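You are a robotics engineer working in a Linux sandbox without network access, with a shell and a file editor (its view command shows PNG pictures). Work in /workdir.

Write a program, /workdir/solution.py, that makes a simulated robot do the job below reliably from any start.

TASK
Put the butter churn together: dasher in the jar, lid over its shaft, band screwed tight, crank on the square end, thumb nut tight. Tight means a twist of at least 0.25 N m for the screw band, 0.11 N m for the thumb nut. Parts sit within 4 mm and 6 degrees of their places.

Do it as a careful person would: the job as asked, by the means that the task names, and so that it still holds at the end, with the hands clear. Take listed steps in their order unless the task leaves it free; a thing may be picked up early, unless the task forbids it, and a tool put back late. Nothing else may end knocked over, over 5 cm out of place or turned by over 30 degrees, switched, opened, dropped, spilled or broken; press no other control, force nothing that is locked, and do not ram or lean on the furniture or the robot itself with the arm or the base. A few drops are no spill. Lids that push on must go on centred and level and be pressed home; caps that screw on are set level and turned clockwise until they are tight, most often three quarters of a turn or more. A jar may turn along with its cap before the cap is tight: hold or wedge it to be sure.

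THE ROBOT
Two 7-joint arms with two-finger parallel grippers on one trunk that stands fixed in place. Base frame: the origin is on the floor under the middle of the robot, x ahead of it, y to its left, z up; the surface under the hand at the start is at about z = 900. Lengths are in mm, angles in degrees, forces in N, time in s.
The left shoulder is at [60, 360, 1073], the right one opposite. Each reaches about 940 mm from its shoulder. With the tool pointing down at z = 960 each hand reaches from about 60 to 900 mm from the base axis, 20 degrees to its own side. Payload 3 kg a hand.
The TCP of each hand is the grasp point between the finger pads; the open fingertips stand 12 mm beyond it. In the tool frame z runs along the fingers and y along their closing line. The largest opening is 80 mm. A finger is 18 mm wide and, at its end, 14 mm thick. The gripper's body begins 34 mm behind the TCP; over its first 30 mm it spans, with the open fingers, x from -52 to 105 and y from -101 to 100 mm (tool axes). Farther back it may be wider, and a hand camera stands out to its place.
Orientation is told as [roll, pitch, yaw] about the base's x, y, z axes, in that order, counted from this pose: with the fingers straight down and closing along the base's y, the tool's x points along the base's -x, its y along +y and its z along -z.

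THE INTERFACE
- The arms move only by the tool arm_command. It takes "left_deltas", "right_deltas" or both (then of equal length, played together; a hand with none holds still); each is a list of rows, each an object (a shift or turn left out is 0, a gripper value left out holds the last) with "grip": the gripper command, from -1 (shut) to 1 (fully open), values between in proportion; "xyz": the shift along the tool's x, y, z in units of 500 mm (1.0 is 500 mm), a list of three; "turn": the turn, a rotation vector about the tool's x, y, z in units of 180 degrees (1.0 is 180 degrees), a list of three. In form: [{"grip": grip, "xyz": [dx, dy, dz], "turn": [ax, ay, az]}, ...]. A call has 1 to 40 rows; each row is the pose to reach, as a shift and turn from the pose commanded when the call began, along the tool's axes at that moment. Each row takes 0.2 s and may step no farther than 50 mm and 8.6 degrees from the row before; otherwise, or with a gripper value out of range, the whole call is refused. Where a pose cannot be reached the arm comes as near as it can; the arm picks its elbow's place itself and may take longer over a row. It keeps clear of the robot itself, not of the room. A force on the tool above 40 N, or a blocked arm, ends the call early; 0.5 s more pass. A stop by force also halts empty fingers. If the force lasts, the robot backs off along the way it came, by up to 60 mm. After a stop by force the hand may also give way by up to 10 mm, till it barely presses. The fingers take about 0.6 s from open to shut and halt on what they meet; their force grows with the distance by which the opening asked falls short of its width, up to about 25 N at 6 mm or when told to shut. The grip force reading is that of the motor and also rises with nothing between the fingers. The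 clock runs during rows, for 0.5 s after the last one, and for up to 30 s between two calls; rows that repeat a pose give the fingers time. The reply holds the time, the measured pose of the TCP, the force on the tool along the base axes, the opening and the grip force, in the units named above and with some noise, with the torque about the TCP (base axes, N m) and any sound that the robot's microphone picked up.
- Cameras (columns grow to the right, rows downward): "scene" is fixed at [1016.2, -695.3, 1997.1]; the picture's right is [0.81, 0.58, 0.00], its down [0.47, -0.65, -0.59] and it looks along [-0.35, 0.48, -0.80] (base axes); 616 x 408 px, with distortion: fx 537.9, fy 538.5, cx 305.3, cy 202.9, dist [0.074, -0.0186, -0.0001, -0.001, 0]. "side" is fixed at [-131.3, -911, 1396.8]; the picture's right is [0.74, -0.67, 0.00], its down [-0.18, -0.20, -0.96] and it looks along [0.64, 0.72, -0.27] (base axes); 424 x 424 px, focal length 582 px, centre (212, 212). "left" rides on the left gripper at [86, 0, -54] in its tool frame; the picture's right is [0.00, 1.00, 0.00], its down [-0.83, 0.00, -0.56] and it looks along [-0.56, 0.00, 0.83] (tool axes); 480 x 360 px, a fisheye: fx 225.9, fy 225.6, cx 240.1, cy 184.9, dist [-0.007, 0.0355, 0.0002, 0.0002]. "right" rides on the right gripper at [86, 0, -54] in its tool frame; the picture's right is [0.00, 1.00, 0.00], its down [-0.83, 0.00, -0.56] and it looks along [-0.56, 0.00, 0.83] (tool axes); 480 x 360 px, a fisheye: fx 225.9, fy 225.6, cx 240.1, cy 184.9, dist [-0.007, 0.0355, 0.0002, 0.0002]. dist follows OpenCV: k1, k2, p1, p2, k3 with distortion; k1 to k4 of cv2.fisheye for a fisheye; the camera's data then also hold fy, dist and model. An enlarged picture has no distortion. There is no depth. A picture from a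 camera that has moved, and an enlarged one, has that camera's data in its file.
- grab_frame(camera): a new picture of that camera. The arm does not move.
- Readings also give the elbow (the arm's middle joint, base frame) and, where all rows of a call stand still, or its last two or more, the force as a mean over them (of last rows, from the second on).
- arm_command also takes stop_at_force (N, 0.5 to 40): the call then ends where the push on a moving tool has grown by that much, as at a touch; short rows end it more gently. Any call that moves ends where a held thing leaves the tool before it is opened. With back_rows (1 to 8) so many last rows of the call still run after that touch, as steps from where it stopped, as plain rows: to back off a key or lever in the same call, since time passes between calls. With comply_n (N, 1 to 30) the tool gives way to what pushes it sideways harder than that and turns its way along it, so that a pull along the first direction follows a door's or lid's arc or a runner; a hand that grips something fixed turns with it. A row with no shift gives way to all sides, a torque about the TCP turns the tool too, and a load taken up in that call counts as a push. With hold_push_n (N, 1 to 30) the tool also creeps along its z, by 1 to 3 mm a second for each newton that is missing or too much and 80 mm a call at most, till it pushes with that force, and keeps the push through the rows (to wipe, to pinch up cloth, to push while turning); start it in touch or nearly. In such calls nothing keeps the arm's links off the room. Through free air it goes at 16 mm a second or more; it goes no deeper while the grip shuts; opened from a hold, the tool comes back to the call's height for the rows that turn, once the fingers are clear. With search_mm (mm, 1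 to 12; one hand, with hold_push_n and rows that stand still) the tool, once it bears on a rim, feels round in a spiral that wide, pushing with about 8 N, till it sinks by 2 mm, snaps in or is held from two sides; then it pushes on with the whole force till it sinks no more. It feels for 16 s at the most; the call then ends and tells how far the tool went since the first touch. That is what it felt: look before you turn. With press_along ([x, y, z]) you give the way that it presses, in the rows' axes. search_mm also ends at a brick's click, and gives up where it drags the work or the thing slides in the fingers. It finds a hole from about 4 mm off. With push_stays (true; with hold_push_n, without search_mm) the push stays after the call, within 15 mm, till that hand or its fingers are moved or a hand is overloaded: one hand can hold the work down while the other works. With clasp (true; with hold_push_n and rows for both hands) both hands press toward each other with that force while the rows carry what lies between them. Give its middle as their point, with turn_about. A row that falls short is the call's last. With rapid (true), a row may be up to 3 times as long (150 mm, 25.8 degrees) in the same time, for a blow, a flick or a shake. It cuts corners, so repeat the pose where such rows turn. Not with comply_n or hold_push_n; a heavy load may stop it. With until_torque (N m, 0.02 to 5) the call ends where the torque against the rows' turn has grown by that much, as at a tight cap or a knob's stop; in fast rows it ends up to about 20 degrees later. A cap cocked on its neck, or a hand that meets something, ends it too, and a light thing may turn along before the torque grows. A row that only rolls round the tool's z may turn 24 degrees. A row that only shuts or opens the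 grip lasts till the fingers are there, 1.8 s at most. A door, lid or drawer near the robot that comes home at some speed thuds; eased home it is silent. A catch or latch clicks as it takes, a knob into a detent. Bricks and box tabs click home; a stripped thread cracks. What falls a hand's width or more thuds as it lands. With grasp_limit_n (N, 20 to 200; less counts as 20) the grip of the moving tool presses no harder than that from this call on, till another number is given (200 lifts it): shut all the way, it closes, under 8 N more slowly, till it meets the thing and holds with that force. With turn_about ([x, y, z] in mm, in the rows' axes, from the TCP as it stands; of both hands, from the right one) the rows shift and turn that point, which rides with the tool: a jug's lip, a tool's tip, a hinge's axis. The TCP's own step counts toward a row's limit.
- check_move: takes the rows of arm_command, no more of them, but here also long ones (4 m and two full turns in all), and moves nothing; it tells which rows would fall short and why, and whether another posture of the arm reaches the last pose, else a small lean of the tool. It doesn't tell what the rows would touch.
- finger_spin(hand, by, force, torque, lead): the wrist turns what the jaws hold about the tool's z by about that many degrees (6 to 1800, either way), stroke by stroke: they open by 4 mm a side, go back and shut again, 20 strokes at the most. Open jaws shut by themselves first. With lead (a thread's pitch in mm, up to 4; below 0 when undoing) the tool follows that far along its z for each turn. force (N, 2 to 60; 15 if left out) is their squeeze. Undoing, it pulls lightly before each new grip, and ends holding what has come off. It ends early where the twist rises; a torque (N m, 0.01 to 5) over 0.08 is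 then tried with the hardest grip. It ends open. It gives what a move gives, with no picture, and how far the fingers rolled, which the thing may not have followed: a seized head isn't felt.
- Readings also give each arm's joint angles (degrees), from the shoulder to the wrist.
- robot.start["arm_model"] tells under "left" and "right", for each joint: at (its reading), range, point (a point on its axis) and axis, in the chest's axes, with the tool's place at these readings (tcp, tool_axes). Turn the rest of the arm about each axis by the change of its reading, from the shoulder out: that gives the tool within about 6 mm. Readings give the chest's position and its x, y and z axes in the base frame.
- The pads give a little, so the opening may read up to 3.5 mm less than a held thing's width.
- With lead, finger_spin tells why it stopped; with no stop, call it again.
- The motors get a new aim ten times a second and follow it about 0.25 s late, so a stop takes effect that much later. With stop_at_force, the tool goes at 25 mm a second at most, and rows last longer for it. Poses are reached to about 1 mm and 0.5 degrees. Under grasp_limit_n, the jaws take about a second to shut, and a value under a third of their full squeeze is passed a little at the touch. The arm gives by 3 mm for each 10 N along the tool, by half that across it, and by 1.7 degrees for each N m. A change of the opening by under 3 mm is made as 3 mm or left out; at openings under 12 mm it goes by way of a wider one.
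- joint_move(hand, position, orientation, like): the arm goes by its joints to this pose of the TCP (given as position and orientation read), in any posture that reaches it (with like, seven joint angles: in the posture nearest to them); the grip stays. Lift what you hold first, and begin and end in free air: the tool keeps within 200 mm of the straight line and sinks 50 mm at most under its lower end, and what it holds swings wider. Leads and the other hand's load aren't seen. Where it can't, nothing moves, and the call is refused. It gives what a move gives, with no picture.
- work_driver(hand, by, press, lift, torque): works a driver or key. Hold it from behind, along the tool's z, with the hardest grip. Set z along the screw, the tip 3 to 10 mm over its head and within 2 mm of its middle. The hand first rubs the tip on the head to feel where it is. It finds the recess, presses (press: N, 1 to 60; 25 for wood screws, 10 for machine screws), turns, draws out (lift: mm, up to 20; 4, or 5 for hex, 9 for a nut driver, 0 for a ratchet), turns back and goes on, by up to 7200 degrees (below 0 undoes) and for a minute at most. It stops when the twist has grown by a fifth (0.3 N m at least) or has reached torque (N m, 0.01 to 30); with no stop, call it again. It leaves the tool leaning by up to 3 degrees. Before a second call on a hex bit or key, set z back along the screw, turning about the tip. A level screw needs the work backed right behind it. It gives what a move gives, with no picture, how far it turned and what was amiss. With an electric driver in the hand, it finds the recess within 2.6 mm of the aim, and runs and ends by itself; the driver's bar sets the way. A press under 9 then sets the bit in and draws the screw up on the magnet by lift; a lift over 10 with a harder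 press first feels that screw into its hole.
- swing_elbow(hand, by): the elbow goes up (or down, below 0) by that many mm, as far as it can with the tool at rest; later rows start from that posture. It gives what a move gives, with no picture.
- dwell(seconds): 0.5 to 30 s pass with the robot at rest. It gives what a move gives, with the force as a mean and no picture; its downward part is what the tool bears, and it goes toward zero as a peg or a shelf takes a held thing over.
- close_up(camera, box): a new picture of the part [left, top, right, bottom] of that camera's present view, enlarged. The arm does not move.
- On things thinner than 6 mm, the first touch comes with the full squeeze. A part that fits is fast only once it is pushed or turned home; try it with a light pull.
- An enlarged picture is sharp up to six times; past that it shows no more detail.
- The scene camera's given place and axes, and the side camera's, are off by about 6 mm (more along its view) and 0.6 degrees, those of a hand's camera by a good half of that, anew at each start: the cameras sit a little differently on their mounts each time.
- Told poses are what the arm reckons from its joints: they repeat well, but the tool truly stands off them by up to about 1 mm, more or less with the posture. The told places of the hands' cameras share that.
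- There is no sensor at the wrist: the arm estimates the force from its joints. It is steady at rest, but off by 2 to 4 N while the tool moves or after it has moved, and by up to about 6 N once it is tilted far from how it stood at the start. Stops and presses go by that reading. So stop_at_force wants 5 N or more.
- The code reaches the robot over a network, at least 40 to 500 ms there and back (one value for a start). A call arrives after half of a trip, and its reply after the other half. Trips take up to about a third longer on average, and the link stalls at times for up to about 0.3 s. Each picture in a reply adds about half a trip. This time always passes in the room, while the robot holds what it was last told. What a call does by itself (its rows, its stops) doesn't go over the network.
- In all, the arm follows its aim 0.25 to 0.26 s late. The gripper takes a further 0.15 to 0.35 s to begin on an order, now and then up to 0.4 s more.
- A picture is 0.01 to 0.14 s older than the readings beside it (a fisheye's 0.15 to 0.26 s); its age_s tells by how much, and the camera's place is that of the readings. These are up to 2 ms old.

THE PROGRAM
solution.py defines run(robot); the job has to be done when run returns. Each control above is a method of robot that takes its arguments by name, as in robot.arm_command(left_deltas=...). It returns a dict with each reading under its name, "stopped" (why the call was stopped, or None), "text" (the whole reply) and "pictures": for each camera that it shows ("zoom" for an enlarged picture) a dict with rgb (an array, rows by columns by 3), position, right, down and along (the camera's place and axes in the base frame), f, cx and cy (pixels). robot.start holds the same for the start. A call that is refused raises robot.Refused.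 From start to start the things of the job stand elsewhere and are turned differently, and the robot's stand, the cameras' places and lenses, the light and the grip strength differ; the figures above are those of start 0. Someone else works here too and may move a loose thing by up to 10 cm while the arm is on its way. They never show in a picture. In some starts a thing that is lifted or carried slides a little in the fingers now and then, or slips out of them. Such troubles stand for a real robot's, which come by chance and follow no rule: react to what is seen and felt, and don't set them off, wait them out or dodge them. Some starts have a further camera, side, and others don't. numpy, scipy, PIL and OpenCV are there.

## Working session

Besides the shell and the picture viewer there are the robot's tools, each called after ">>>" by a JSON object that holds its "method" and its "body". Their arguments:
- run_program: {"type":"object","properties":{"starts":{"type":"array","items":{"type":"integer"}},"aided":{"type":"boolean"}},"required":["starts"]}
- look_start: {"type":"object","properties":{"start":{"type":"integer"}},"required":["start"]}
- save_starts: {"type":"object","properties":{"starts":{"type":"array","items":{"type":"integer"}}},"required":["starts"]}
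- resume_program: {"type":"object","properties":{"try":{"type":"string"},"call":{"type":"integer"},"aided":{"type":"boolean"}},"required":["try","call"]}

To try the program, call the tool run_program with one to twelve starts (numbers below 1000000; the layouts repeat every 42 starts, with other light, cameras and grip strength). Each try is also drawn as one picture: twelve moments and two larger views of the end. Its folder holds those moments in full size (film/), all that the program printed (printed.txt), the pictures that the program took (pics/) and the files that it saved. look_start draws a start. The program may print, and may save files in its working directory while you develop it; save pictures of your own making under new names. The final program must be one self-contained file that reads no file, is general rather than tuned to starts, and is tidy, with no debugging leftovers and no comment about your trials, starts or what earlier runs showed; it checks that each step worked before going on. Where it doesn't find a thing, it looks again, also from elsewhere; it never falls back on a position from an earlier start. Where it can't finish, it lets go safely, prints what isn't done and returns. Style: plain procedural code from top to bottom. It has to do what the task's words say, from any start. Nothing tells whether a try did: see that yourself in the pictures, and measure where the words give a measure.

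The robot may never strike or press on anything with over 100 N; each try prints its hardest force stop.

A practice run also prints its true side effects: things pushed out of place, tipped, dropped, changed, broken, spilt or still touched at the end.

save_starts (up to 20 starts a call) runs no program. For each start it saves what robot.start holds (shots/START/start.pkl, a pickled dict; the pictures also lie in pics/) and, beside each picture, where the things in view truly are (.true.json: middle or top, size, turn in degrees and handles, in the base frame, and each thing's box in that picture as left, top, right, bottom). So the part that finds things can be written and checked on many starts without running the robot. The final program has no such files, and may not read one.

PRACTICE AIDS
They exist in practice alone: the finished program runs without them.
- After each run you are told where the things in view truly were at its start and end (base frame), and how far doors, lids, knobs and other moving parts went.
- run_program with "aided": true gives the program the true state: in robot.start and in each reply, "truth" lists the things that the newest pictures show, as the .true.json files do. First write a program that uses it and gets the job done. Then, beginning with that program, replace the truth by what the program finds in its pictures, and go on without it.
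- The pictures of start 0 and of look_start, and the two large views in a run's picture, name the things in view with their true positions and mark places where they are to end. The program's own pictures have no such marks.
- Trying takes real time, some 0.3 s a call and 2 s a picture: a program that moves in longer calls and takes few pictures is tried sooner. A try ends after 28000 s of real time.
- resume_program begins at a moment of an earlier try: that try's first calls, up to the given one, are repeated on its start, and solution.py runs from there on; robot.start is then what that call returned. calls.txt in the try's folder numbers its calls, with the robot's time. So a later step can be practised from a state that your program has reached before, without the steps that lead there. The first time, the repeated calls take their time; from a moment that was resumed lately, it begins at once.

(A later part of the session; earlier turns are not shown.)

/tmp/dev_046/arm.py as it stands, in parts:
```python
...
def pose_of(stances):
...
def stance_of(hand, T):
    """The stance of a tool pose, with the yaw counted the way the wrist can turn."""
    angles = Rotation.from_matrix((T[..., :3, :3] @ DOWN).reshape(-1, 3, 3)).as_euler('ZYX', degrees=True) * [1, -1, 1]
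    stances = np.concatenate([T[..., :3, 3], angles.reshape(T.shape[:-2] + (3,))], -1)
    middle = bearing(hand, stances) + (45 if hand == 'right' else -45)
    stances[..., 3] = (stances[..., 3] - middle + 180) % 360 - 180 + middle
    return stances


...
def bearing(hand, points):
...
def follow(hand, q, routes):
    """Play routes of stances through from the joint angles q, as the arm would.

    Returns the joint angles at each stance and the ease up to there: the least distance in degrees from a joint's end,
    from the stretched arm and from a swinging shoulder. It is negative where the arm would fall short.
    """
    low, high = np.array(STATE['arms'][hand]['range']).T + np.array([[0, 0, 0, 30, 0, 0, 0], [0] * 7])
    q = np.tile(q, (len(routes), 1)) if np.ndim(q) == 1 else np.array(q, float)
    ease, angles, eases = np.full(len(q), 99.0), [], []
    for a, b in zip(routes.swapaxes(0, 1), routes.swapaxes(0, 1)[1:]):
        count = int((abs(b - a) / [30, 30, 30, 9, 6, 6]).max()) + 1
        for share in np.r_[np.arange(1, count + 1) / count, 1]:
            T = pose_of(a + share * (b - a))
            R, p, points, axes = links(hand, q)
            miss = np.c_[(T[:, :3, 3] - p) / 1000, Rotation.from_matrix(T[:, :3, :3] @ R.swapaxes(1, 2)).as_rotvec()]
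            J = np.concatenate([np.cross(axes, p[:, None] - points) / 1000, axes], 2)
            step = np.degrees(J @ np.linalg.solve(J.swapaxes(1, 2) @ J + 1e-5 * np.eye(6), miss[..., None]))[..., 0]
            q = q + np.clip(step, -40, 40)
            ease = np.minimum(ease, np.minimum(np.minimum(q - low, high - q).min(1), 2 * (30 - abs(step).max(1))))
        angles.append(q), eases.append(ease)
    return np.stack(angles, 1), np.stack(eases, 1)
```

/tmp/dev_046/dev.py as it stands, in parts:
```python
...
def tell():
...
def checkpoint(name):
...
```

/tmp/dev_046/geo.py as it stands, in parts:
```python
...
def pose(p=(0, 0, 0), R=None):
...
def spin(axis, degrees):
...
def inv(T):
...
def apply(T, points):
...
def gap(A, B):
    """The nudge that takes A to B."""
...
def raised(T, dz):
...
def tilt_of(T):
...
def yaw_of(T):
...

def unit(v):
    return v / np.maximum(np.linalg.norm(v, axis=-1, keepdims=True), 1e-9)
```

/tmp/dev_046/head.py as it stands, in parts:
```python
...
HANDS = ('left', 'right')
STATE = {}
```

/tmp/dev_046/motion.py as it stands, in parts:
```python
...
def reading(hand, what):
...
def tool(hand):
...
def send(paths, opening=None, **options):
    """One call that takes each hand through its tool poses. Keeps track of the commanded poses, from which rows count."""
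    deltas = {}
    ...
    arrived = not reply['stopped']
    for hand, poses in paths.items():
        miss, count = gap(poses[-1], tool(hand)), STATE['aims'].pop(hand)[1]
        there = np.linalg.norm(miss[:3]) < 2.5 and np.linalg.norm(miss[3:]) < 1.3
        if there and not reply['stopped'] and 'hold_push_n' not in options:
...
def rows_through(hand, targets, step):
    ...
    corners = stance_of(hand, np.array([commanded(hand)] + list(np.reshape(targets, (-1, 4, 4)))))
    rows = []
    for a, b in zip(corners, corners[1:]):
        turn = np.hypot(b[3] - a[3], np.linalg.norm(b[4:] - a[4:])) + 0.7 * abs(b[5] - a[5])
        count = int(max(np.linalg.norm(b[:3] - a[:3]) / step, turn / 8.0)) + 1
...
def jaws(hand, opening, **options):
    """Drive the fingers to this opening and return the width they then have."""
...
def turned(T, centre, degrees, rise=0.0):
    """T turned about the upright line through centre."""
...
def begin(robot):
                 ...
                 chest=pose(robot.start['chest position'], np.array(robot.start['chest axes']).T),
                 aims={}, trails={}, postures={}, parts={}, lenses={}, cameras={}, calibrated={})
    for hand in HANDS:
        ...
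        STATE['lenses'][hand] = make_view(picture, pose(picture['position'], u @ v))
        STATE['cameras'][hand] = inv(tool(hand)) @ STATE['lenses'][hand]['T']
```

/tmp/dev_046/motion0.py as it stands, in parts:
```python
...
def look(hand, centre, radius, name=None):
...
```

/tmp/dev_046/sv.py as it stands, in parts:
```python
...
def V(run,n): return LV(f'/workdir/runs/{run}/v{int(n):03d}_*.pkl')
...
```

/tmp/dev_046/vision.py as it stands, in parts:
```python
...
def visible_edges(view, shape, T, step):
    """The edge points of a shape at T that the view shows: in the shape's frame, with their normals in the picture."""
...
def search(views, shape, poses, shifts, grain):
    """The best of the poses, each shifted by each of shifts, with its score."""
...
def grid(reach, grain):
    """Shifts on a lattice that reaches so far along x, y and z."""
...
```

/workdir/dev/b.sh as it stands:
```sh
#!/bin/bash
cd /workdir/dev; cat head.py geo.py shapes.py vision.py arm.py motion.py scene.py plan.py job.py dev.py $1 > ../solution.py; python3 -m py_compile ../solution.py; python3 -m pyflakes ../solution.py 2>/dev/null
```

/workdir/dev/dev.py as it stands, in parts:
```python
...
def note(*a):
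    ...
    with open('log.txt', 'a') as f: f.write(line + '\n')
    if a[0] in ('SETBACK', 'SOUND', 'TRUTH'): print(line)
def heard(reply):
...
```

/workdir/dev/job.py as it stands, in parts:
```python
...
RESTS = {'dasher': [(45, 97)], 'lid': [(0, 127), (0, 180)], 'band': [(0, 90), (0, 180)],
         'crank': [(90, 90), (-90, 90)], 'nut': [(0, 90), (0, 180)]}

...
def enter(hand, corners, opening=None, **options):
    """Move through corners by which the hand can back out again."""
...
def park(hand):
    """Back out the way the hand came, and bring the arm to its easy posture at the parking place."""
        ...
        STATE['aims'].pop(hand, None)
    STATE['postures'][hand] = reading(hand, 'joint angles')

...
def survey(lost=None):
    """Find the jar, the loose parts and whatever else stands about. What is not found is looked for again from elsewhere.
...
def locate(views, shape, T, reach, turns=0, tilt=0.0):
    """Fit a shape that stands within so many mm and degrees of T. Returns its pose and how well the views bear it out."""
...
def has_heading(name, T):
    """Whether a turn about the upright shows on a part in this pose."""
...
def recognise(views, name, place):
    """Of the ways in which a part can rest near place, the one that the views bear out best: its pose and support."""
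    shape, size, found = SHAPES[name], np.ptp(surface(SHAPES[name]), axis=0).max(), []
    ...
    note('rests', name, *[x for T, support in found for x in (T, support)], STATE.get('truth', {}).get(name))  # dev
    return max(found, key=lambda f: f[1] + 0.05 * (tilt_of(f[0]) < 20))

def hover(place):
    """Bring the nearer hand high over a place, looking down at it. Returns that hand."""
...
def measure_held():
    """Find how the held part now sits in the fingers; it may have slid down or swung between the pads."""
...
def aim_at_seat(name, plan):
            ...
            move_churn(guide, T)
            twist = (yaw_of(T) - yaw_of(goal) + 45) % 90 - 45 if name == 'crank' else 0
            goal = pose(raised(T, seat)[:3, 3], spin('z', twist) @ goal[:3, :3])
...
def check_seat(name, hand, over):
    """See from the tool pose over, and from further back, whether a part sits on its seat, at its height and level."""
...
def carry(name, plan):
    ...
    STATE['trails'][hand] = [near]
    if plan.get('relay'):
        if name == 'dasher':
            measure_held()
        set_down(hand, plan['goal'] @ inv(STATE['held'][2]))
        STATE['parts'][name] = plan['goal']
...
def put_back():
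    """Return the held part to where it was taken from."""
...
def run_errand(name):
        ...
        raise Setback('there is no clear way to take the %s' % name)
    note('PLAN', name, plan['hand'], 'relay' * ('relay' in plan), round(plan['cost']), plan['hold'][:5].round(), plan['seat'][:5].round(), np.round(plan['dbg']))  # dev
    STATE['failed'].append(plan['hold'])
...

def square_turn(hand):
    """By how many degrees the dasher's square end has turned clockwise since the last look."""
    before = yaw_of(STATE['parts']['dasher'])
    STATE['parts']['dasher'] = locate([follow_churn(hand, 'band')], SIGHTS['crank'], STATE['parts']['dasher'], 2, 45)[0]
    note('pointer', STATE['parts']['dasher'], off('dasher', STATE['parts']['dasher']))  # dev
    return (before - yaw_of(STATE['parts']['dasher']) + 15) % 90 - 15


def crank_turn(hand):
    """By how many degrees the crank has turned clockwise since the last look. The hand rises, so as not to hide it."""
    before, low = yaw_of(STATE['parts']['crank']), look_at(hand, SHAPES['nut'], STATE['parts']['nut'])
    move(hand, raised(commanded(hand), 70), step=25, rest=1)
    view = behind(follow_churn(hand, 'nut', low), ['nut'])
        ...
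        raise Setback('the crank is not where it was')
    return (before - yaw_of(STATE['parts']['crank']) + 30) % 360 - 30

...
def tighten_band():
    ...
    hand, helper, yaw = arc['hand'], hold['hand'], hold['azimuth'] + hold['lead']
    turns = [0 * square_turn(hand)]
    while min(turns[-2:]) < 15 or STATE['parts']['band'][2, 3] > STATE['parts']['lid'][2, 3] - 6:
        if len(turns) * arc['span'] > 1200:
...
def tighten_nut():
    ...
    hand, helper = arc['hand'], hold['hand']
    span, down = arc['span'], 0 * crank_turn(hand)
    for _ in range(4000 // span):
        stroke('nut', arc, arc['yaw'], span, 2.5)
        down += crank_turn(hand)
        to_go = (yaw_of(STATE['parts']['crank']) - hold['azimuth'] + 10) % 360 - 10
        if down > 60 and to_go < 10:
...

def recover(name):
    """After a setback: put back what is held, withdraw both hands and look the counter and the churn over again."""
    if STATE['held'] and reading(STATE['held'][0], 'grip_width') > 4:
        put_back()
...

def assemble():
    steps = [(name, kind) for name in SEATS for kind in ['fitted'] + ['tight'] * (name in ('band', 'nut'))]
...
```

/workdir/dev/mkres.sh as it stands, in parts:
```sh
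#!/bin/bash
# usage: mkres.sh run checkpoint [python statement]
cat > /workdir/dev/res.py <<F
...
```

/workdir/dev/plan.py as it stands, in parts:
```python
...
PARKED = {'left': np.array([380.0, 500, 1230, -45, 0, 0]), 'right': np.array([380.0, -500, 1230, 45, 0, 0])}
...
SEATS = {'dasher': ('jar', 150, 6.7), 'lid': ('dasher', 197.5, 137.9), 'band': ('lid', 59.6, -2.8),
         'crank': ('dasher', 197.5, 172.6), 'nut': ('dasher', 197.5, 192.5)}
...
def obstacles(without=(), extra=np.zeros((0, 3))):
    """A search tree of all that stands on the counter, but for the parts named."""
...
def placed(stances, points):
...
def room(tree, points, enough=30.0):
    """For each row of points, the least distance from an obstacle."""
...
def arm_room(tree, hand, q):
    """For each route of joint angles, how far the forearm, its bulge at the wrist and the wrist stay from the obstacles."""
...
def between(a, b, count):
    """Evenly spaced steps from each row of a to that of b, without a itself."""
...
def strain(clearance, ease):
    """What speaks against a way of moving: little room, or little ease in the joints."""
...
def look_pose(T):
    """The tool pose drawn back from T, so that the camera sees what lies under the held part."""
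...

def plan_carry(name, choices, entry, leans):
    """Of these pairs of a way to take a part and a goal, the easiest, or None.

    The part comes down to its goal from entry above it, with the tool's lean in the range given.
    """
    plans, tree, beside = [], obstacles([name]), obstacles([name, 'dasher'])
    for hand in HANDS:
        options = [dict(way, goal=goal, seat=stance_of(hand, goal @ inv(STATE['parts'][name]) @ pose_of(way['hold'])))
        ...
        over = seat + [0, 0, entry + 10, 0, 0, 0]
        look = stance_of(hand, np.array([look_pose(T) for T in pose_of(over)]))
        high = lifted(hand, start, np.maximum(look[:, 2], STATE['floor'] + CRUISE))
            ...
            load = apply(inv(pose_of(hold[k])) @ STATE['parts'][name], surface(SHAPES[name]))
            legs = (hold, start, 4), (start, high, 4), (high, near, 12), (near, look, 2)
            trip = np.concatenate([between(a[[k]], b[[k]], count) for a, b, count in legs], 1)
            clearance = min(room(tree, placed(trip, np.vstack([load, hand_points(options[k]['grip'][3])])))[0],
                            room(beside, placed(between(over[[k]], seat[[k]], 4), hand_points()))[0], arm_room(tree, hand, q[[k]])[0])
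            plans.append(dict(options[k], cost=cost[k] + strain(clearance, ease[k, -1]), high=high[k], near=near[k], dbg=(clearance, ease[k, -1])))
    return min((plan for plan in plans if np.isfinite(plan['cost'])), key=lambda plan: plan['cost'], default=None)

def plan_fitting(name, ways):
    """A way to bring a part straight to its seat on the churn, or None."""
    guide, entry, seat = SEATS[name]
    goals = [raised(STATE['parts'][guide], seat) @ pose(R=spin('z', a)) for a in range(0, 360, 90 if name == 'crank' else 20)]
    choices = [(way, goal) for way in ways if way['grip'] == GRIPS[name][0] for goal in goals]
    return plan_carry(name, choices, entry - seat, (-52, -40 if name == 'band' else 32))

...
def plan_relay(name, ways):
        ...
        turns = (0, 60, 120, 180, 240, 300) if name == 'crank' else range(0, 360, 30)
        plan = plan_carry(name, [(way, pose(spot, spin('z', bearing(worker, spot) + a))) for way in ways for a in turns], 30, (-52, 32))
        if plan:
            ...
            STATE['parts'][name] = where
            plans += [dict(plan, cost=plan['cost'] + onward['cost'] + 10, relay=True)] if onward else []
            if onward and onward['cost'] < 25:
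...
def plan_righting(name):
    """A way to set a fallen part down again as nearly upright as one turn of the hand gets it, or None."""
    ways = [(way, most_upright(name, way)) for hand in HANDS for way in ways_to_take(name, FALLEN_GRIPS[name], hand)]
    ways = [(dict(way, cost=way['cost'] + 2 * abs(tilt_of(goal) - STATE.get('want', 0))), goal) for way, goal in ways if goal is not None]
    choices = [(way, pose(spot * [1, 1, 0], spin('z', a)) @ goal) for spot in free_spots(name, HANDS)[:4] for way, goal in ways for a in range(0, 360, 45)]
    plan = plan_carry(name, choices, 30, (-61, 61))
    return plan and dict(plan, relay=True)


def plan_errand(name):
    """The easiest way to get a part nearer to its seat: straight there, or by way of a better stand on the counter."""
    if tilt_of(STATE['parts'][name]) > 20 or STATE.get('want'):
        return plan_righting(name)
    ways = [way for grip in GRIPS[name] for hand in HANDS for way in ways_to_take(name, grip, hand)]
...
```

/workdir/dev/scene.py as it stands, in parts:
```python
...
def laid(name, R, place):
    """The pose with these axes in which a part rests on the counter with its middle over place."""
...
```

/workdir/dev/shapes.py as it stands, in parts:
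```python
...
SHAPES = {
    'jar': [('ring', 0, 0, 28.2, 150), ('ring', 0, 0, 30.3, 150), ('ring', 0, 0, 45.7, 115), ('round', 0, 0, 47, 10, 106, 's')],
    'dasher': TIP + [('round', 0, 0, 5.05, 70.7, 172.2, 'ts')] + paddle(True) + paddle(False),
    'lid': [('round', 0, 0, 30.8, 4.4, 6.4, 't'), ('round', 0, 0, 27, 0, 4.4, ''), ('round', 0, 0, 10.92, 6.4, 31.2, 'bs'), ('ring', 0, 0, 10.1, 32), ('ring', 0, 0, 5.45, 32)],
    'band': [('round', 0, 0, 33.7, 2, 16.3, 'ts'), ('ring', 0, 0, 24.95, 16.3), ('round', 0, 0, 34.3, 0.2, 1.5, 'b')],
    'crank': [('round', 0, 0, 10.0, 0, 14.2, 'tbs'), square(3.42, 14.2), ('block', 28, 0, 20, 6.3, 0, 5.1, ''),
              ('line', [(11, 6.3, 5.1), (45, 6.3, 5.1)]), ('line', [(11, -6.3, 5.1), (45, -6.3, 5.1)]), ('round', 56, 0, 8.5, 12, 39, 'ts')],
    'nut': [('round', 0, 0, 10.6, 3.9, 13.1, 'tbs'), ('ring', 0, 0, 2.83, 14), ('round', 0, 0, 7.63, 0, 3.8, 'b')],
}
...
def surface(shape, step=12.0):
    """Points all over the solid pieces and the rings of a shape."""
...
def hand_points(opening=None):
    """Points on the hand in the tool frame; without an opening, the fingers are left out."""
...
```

View /workdir/v/a.png

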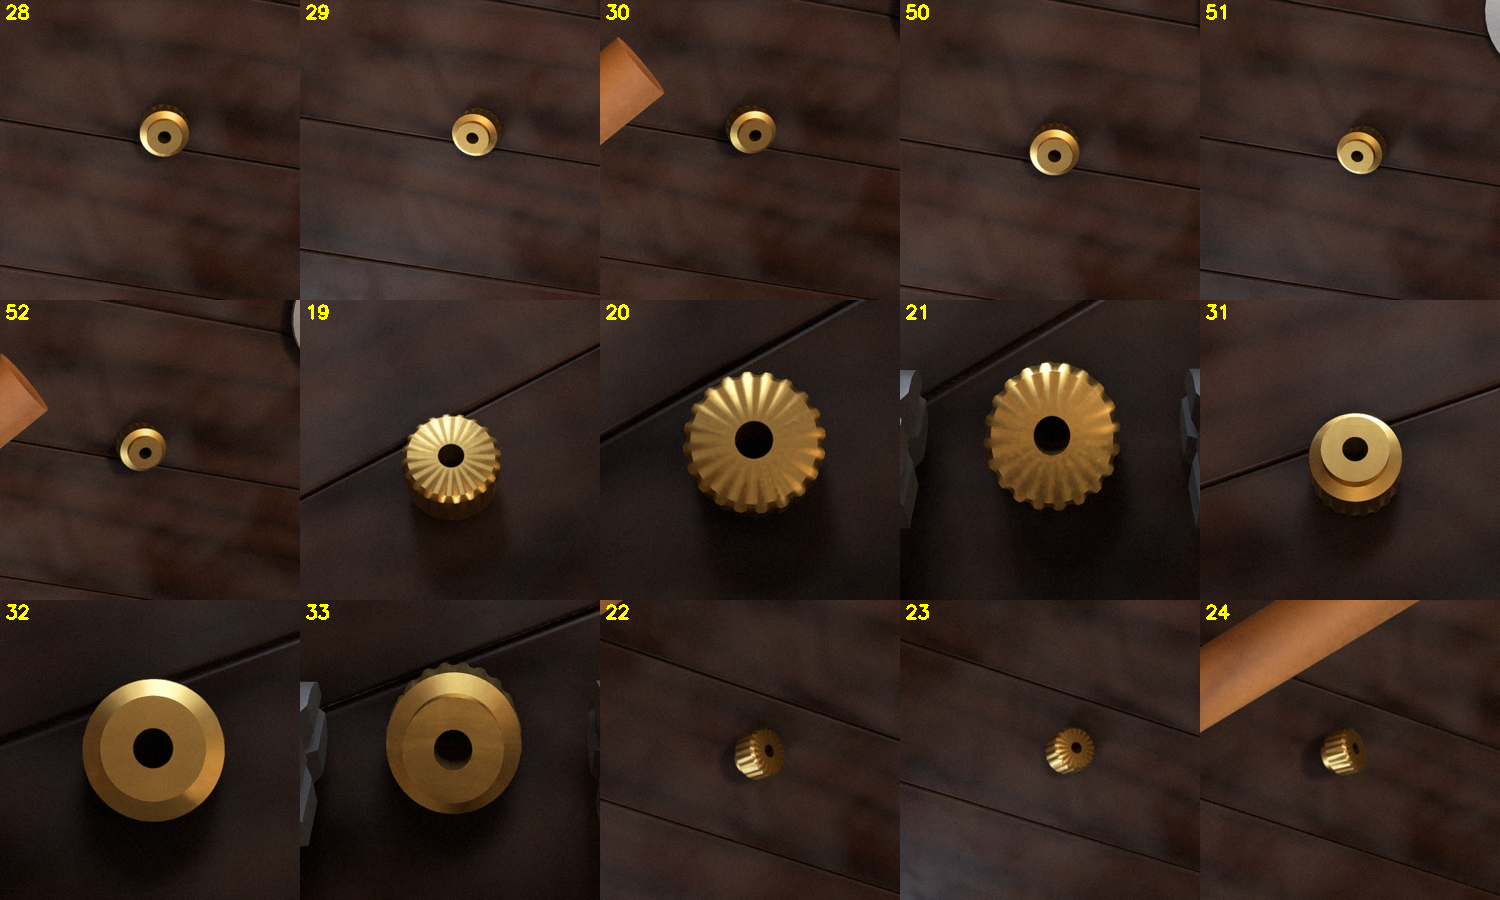

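```bash
cd /workdir/dev; cp -r /workdir/dev /tmp/dev_047; python3 - <<'E'
import re
def sub(f, a, b, n=1):
    s=open(f).read(); assert s.count(a)>=1, (f,a); assert n!=1 or s.count(a)==1,(f,a,s.count(a)); open(f,'w').write(s.replace(a,b))

# yaw wrap
sub('geo.py', '''def unit(v):''', '''def wrapped(degrees, near=0.0, period=360):
    """The angle that differs from degrees by whole periods and lies nearest to near."""
    return (degrees - near + period / 2) % period - period / 2 + near


def unit(v):''')
sub('arm.py', '''    middle = bearing(hand, stances) + (45 if hand == 'right' else -45)
    stances[..., 3] = (stances[..., 3] - middle + 180) % 360 - 180 + middle
    return stances
''', '''    stances[..., 3] = wrapped(stances[..., 3], middle_yaw(hand, stances))
    return stances


def middle_yaw(hand, stances):
    return bearing(hand, stances) + (45 if hand == 'right' else -45)
''')
sub('arm.py', '''            ease = np.minimum(ease, np.minimum(np.minimum(q - low, high - q).min(1), 2 * (30 - abs(step).max(1))))
''', '''            ease = np.minimum(ease, np.minimum(np.minimum(q - low, high - q).min(1), 2 * (30 - abs(step).max(1))))
        ease = np.minimum(ease, 2 * (175 - abs(b[:, 3] - middle_yaw(hand, b))))
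''')
sub('motion.py', '''    rows = []
    for a, b in zip(corners, corners[1:]):
''', '''    corners[0, 3], rows = wrapped(corners[0, 3], STATE['yaws'][hand]), []
    for a, b in zip(corners, corners[1:]):
        if abs(b[3] - a[3]) > 320:
            b[3] = wrapped(b[3], a[3])
''')
sub('motion.py', '''        miss, count = gap(poses[-1], tool(hand)), STATE['aims'].pop(hand)[1]
''', '''        STATE['yaws'][hand] = wrapped(stance_of(hand, tool(hand))[3], STATE['yaws'][hand])
        miss, count = gap(poses[-1], tool(hand)), STATE['aims'].pop(hand)[1]
''')
sub('motion.py', '''aims={}, trails={}, postures={}, parts={}, lenses={}, cameras={}, calibrated={})''', '''clutter=np.zeros((0, 3)), aims={}, yaws={}, trails={}, postures={}, parts={}, lenses={}, cameras={}, calibrated={})''')
sub('motion.py', '''        STATE['cameras'][hand] = inv(tool(hand)) @ STATE['lenses'][hand]['T']''', '''        STATE['cameras'][hand] = inv(tool(hand)) @ STATE['lenses'][hand]['T']
        STATE['yaws'][hand] = stance_of(hand, tool(hand))[3]''')
sub('job.py', '''    STATE['postures'][hand] = reading(hand, 'joint angles')''', '''    STATE['postures'][hand], STATE['yaws'][hand] = reading(hand, 'joint angles'), PARKED[hand][3]''')

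# relay route
sub('plan.py', '''def plan_carry(name, choices, entry, leans):
    """Of these pairs of a way to take a part and a goal, the easiest, or None.

    The part comes down to its goal from entry above it, with the tool's lean in the range given.
    """
    plans, tree, beside = [], obstacles([name]), obstacles([name, 'dasher'])
''', '''def plan_carry(name, choices, leans, relay):
    """Of these pairs of a way to take a part and a goal, the easiest, or None.

    The goal is the part's seat or, for a relay, a place on the counter. The tool's lean there is in the range given.
    """
    plans, tree, beside = [], obstacles([name]), obstacles([name] if relay else [name, 'dasher'])
    entry = 30 if relay else SEATS[name][1] - SEATS[name][2]
''')
sub('plan.py', '''np.array([look_pose(T) for T in pose_of(over)]))''', '''np.array([T @ pose([0, 0, -70]) if relay else look_pose(T) for T in pose_of(over)]))''')
sub('plan.py', '''(high, near, 12), (near, look, 2)
''', '''(high, near, 12), (near, look, 2 + 4 * relay)
''')
sub('plan.py', '''                            room(beside, placed(between(over[[k]], seat[[k]], 4), hand_points()))[0], arm_room(tree, hand, q[[k]])[0])
            plans.append(dict(options[k], cost=cost[k] + strain(clearance, ease[k, -1]), high=high[k], near=near[k], dbg=(clearance, ease[k, -1])))
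''', '''                            room(beside, placed(landing, hand_points()))[0], arm_room(tree, hand, q[[k]])[0])
            plans.append(dict(options[k], cost=cost[k] + strain(clearance, ease[k, -1]), high=high[k], near=near[k], look=look[k], relay=relay))
            plans[-1]['dbg'] = clearance, ease[k, -1]  # dev
''')
sub('plan.py', '''            clearance = min(room(tree, placed(trip''', '''            landing = np.concatenate([between(look[[k]], over[[k]], 2), between(over[[k]], seat[[k]], 4)], 1)
            clearance = min(room(tree, placed(trip''')
sub('plan.py', '''    guide, entry, seat = SEATS[name]
    goals''', '''    guide, _, seat = SEATS[name]
    goals''')
sub('plan.py', '''plan_carry(name, choices, entry - seat, (-52, -40 if name == 'band' else 32))''', '''plan_carry(name, choices, (-52, -40 if name == 'band' else 32), False)''')
sub('plan.py', '''for way in ways for a in turns], 30, (-52, 32))''', '''for way in ways for a in turns], (-52, 32), True)''')
sub('plan.py', '''plan['cost'] + onward['cost'] + 10, relay=True)]''', '''plan['cost'] + onward['cost'] + 10)]''')
sub('plan.py', '''    plan = plan_carry(name, choices, 30, (-61, 61))
    return plan and dict(plan, relay=True)
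''', '''    return plan_carry(name, choices, (-61, 61), True)
''')
sub('job.py', '''    if plan.get('relay'):
        if name == 'dasher':
            measure_held()
''', '''    if plan['relay']:
        if name == 'dasher':
            measure_held()
        enter(hand, [pose_of(plan['look'])], step=30)
''')
sub('job.py', "'relay' * ('relay' in plan)", "'relay' * plan['relay']")
sub('job.py', "'nut': [(0, 90), (0, 180)]}", "'nut': [(0, 59), (0, 90), (0, 180)]}")
sub('job.py', "if STATE['held'] and reading(STATE['held'][0], 'grip_width') > 4:", "if STATE['held'] and jaws(STATE['held'][0], 0) > 4:")
sub('shapes.py', "('ring', 0, 0, 2.83, 14), ('round', 0, 0, 7.63", "('ring', 0, 0, 2.83, 14), ('ring', 0, 0, 2.83, 0), ('round', 0, 0, 7.63")
E
cat > t45.py <<'E'
import sys; sys.argv=['x','x']
exec(open('/workdir/dev/sv.py').read())
import re
def note(*a): pass
STATE['floor']=901.0
def rec(views,name,place):
    shape, size, found = SHAPES[name], np.ptp(surface(SHAPES[name]), axis=0).max(), []
    for rest in [(0, 0)] + RESTS[name]:
        T = laid(name, spin('zy', rest), place)
        step, grain = min(800 / size, 15), 2 + (size > 50) + (size > 100)
        turns = np.arange(0, 360 if has_heading(name, T) else 1, step)
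        for span in (12 + size / 4, 2 * grain):
            middle = apply(T, surface(shape, 3)).mean(0)
            T = search(views, shape, [turned(T, middle, a) for a in turns], grid([span, span, 0], grain), grain)[0]
            turns, grain = np.linspace(-step, step, 9) * has_heading(name, T), grain / 2
        T,s=locate(views, shape, T, 2)
        L=sum(len(visible_edges(v,shape,T,1)[0]) for v in views)
        found.append('t%d %.2f L%d e%.0f'%(tilt_of(T),s,L,(s-0.4)*L))
    return found
for run in ('047_start10','047_start23'):
    L=open(f'/workdir/runs/{run}/log.txt').read().split('\n')
    for i,l in enumerate(L):
        m=re.match(r'\d+ c\d+ v(\d+) examine (\w+) \[(.*)\]',l)
        if m:
            n=int(m[1]); vs=[V(run,k) for k in (n-2,n-1,n)]
            print(run,n,m[2],re.search(r"'tilt': (\d+)",L[i+1])[1],rec(vs,m[2],np.array(m[3].split(),float)),flush=True)
import glob
for d in sorted(glob.glob('/workdir/runs/046_*')):
    run=d.split('/')[-1]
    for l in open(d+'/log.txt'):
        m=re.match(r'\d+ c\d+ v(\d+) see nut \((\S+) (\S+) .*\) (0\.\d+)',l)
        if m and float(m[4])>.45:
            print(run,'upright',rec([V(run,m[1])],'nut',np.array([float(m[2]),float(m[3]),907])),flush=True); break
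E
python3 t45.py
```

```text
047_start10 24 nut 59 ['t0 0.55 L408 e61', 't59 0.77 L449 e167', 't89 0.50 L488 e48', 't180 0.48 L549 e44']
047_start10 30 crank 90 ['t0 0.32 L942 e-76', 't90 0.64 L834 e199', 't89 0.46 L783 e47']
047_start10 36 crank 0 ['t0 0.75 L947 e334', 't89 0.31 L761 e-65', 't89 0.36 L857 e-38']
047_start10 42 band 90 ['t0 0.30 L1490 e-154', 't89 0.62 L1351 e300', 't180 0.32 L895 e-69']
047_start10 48 band 180 ['t0 0.42 L1481 e24', 't90 0.29 L1352 e-143', 't179 0.79 L872 e339']
047_start10 54 band 90 ['t0 0.26 L1496 e-205', 't89 0.80 L1041 e419', 't180 0.25 L907 e-138']
047_start10 60 band 0 ['t0 0.88 L1481 e705', 't90 0.25 L1351 e-204', 't179 0.63 L871 e203']
047_start10 66 lid 128 ['t0 0.26 L1119 e-159', 't127 0.71 L391 e122', 't180 0.30 L282 e-28']
047_start10 72 lid 180 ['t0 0.28 L1119 e-133', 't127 0.48 L298 e24', 't179 1.00 L281 e167']
047_start10 78 lid 128 ['t0 0.28 L1121 e-137', 't127 0.82 L338 e143', 't180 0.49 L282 e26']
047_start10 84 lid 0 ['t0 0.97 L1120 e640', 't126 0.18 L300 e-67', 't180 0.13 L280 e-75']
047_start10 92 dasher 97 ['t0 0.32 L2666 e-205', 't96 0.85 L2528 e1141']
047_start10 100 dasher 0 ['t0 0.93 L2536 e1332', 't96 0.32 L2404 e-186']
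047_start23 24 nut 90 ['t0 0.45 L408 e22', 't58 0.45 L442 e20', 't89 0.76 L495 e180', 't180 0.47 L550 e40']
047_start23 30 nut 180 ['t0 0.81 L408 e168', 't58 0.40 L430 e-2', 't89 0.44 L489 e20', 't180 0.89 L549 e267']
047_start23 52 nut 180 ['t0 0.71 L408 e127', 't58 0.42 L442 e9', 't89 0.44 L501 e18', 't180 0.74 L549 e187']
047_start23 58 crank 90 ['t0 0.34 L907 e-54', 't90 0.60 L854 e172', 't90 0.35 L754 e-39']
047_start23 64 crank 0 ['t0 0.93 L913 e487', 't89 0.35 L890 e-45', 't89 0.30 L777 e-77']
047_start23 70 band 88 ['t0 0.23 L1491 e-253', 't89 0.66 L1350 e350', 't180 0.25 L901 e-134']
047_start23 76 band 180 ['t0 0.44 L1483 e62', 't90 0.28 L1504 e-186', 't179 0.79 L878 e340']
047_start23 98 band 180 ['t0 0.47 L1486 e102', 't90 0.29 L1505 e-161', 't179 0.75 L882 e312']
047_start23 104 band 90 ['t0 0.25 L1492 e-226', 't89 0.68 L1195 e333', 't180 0.25 L903 e-134']
047_start23 115 dasher 101 ['t0 0.31 L2651 e-250', 't97 0.71 L2445 e753']
047_start23 123 dasher 0 ['t0 0.94 L2541 e1361', 't97 0.32 L2396 e-187']
046_start13 upright ['t0 0.71 L135 e42', 't58 0.47 L135 e10', 't89 0.44 L159 e6', 't180 0.44 L182 e7']
046_start14 upright ['t0 0.69 L136 e40', 't58 0.32 L136 e-11', 't89 0.34 L160 e-9', 't180 0.43 L183 e6']
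046_start15 upright ['t0 0.76 L130 e47', 't59 0.40 L149 e-1', 't90 0.30 L161 e-16', 't180 0.52 L177 e22']
046_start16 upright ['t0 0.72 L163 e53', 't58 0.37 L134 e-4', 't90 0.36 L135 e-5', 't180 0.52 L167 e20']
046_start17 upright ['t0 0.74 L134 e45', 't58 0.46 L137 e9', 't90 0.36 L166 e-7', 't180 0.44 L181 e6']
046_start19 upright ['t0 0.72 L135 e43', 't59 0.37 L135 e-4', 't89 0.50 L160 e17', 't180 0.50 L182 e18']
046_start20 upright ['t0 0.70 L135 e41', 't58 0.53 L135 e18', 't89 0.37 L160 e-4', 't180 0.52 L182 e23']
046_start21 upright ['t0 0.81 L136 e56', 't59 0.35 L134 e-7', 't90 0.46 L156 e9', 't180 0.55 L183 e28']
046_start22 upright ['t0 0.81 L135 e55', 't58 0.45 L134 e7', 't89 0.38 L156 e-3', 't180 0.54 L182 e26']
046_start23 upright ['t0 0.82 L122 e52', 't58 0.40 L155 e-0', 't90 0.38 L201 e-4', 't180 0.59 L169 e33']
046_start8 upright ['t0 0.82 L141 e59', 't58 0.44 L133 e6', 't89 0.46 L150 e9', 't180 0.48 L172 e14']
046_start9 upright ['t0 0.78 L133 e51', 't59 0.41 L150 e1', 't89 0.34 L166 e-9', 't180 0.48 L180 e15']
```

```bash
cd /workdir/dev; python3 - <<'E'
def sub(f, a, b, n=1):
    s=open(f).read(); assert s.count(a)>=1, (f,a); assert n!=1 or s.count(a)==1,(f,a,s.count(a)); open(f,'w').write(s.replace(a,b))
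sub('job.py', '''    return max(found, key=lambda f: f[1] + 0.05 * (tilt_of(f[0]) < 20))''', '''    return max(found, key=lambda f: (f[1] - 0.45) * sum(len(visible_edges(view, shape, f[0], 1)[0]) for view in views))''')
sub('job.py', '''the one that the views bear out best: its pose and support.''', '''the one with the most edges borne out: its pose and support.''')
sub('job.py', "twist = (yaw_of(T) - yaw_of(goal) + 45) % 90 - 45 if", "twist = wrapped(yaw_of(T) - yaw_of(goal), 0, 90) if")
sub('job.py', "return (before - yaw_of(STATE['parts']['dasher']) + 15) % 90 - 15", "return wrapped(before - yaw_of(STATE['parts']['dasher']), 30, 90)")
sub('job.py', "return (before - yaw_of(STATE['parts']['crank']) + 30) % 360 - 30", "return wrapped(before - yaw_of(STATE['parts']['crank']), 150)")
sub('job.py', "to_go = (yaw_of(STATE['parts']['crank']) - hold['azimuth'] + 10) % 360 - 10", "to_go = wrapped(yaw_of(STATE['parts']['crank']) - hold['azimuth'], 170)")
sub('job.py', "    turns = [0 * square_turn(hand)]\n", "    square_turn(hand)\n    turns = [0]\n")
sub('job.py', "    span, down = arc['span'], 0 * crank_turn(hand)\n", "    crank_turn(hand)\n    span, down = arc['span'], 0\n")
sub('job.py', "    square_turn(hand)\n    park(hand)\n", "    square_turn(hand)\n    STATE['tight'].append('band')\n    park(hand)\n")
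sub('job.py', "    crank_turn(hand)\n    park(hand)\n", "    crank_turn(hand)\n    STATE['tight'].append('nut')\n    park(hand)\n")
s=open('job.py').read()
s=s[:s.index('def recover(name):')]+'''def withdraw():
    """Put back what is held, let go, and take both hands away."""
    if STATE['held'] and jaws(STATE['held'][0], 0) > 4:
        put_back()
    STATE['held'] = None
    for hand in HANDS:
        jaws(hand, min(80, reading(hand, 'grip_width') + 20))
    for hand in sorted(HANDS, key=lambda hand: tool(hand)[2, 2], reverse=True):
        park(hand)


def recover(name):
    """After a setback with this part, look the counter over again. If the part is not there, see whether it is on its seat."""
    withdraw()
    tell()  # dev
    survey(name)
    if name not in STATE['parts']:
        guide, _, height = SEATS[name]
        STATE['parts'][name] = raised(STATE['parts'][guide], height)
        hand = hover(STATE['parts']['jar'][:3, 3])
        check_seat(name, hand, tool(hand))
        park(hand)


def attempt(step, *arguments):
    """Run a step and tell whether it went through."""
    try:
        step(*arguments)
    except (Setback, STATE['robot'].Refused, ValueError, IndexError) as why:
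        note('SETBACK', why, '' if isinstance(why, Setback) else __import__('traceback').format_exc())  # dev
        print('Setback: %s.' % why)
        return False
    checkpoint('%s_%s' % (step.__name__, ''.join(arguments)))  # dev
    return True


def steps_left():
    steps = [(name, kind) for name in SEATS for kind in ['fitted'] + ['tight'] * (name in ('band', 'nut'))]
    return [(name, kind) for name, kind in steps if name not in STATE[kind]]


def assemble(fine):
    """Go through the steps in their order, looking again after each setback."""
    setbacks = 0
    for _ in range(40):
        if not steps_left() or setbacks == 8:
            break
        name, kind = steps_left()[0]
        if not fine:
            fine = attempt(recover, name)
        elif kind == 'fitted':
            fine = attempt(run_errand, name)
        else:
            fine = attempt(tighten_band if name == 'band' else tighten_nut)
        setbacks += not fine
    for _ in range(3):
        fine = fine or attempt(withdraw)
    tell()  # dev


def run(robot):
    begin(robot)
    assemble(attempt(survey))
    for name, kind in steps_left():
        print('Not done: the %s is not %s.' % (name, kind))
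    if not steps_left():
        print('The churn is put together; the band and the nut are tight.')
'''
open('job.py','w').write(s)
sub('dev.py', "if a[0] in ('SETBACK', 'SOUND', 'TRUTH'): print(line)", "if a[0] in ('SOUND', 'TRUTH'): print(line)")
sub('mkres.sh', "assemble()", "assemble(True)")
# dev hooks as whole lines
sub('plan.py', '''    ways = [(dict(way, cost=way['cost'] + 2 * abs(tilt_of(goal) - STATE.get('want', 0))), goal) for way, goal in ways if goal is not None]
''', '''    ways = [(dict(way, cost=way['cost'] + 2 * tilt_of(goal)), goal) for way, goal in ways if goal is not None]
    ways = [(dict(way, cost=way['cost'] - 2 * tilt_of(goal) + 2 * abs(tilt_of(goal) - STATE.get('want', 0))), goal) for way, goal in ways]  # dev
''')
sub('plan.py', '''    if tilt_of(STATE['parts'][name]) > 20 or STATE.get('want'):
''', '''    if STATE.get('want'): return plan_righting(name)  # dev
    if tilt_of(STATE['parts'][name]) > 20:
''')
E
cat > final.sh <<'E'
#!/bin/bash
cd /workdir/dev; cat head.py geo.py shapes.py vision.py arm.py motion.py scene.py plan.py job.py | grep -v '# dev$' > ../solution.py; python3 -m py_compile ../solution.py; python3 -m pyflakes ../solution.py; rm -rf ../__pycache__; wc -l ../solution.py
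E
chmod +x final.sh; ./final.sh; ./b.sh; grep -n "^$" dev.py | head -3
```

```text
1591 ../solution.py
1:
python3.13: No module named pyflakes
```

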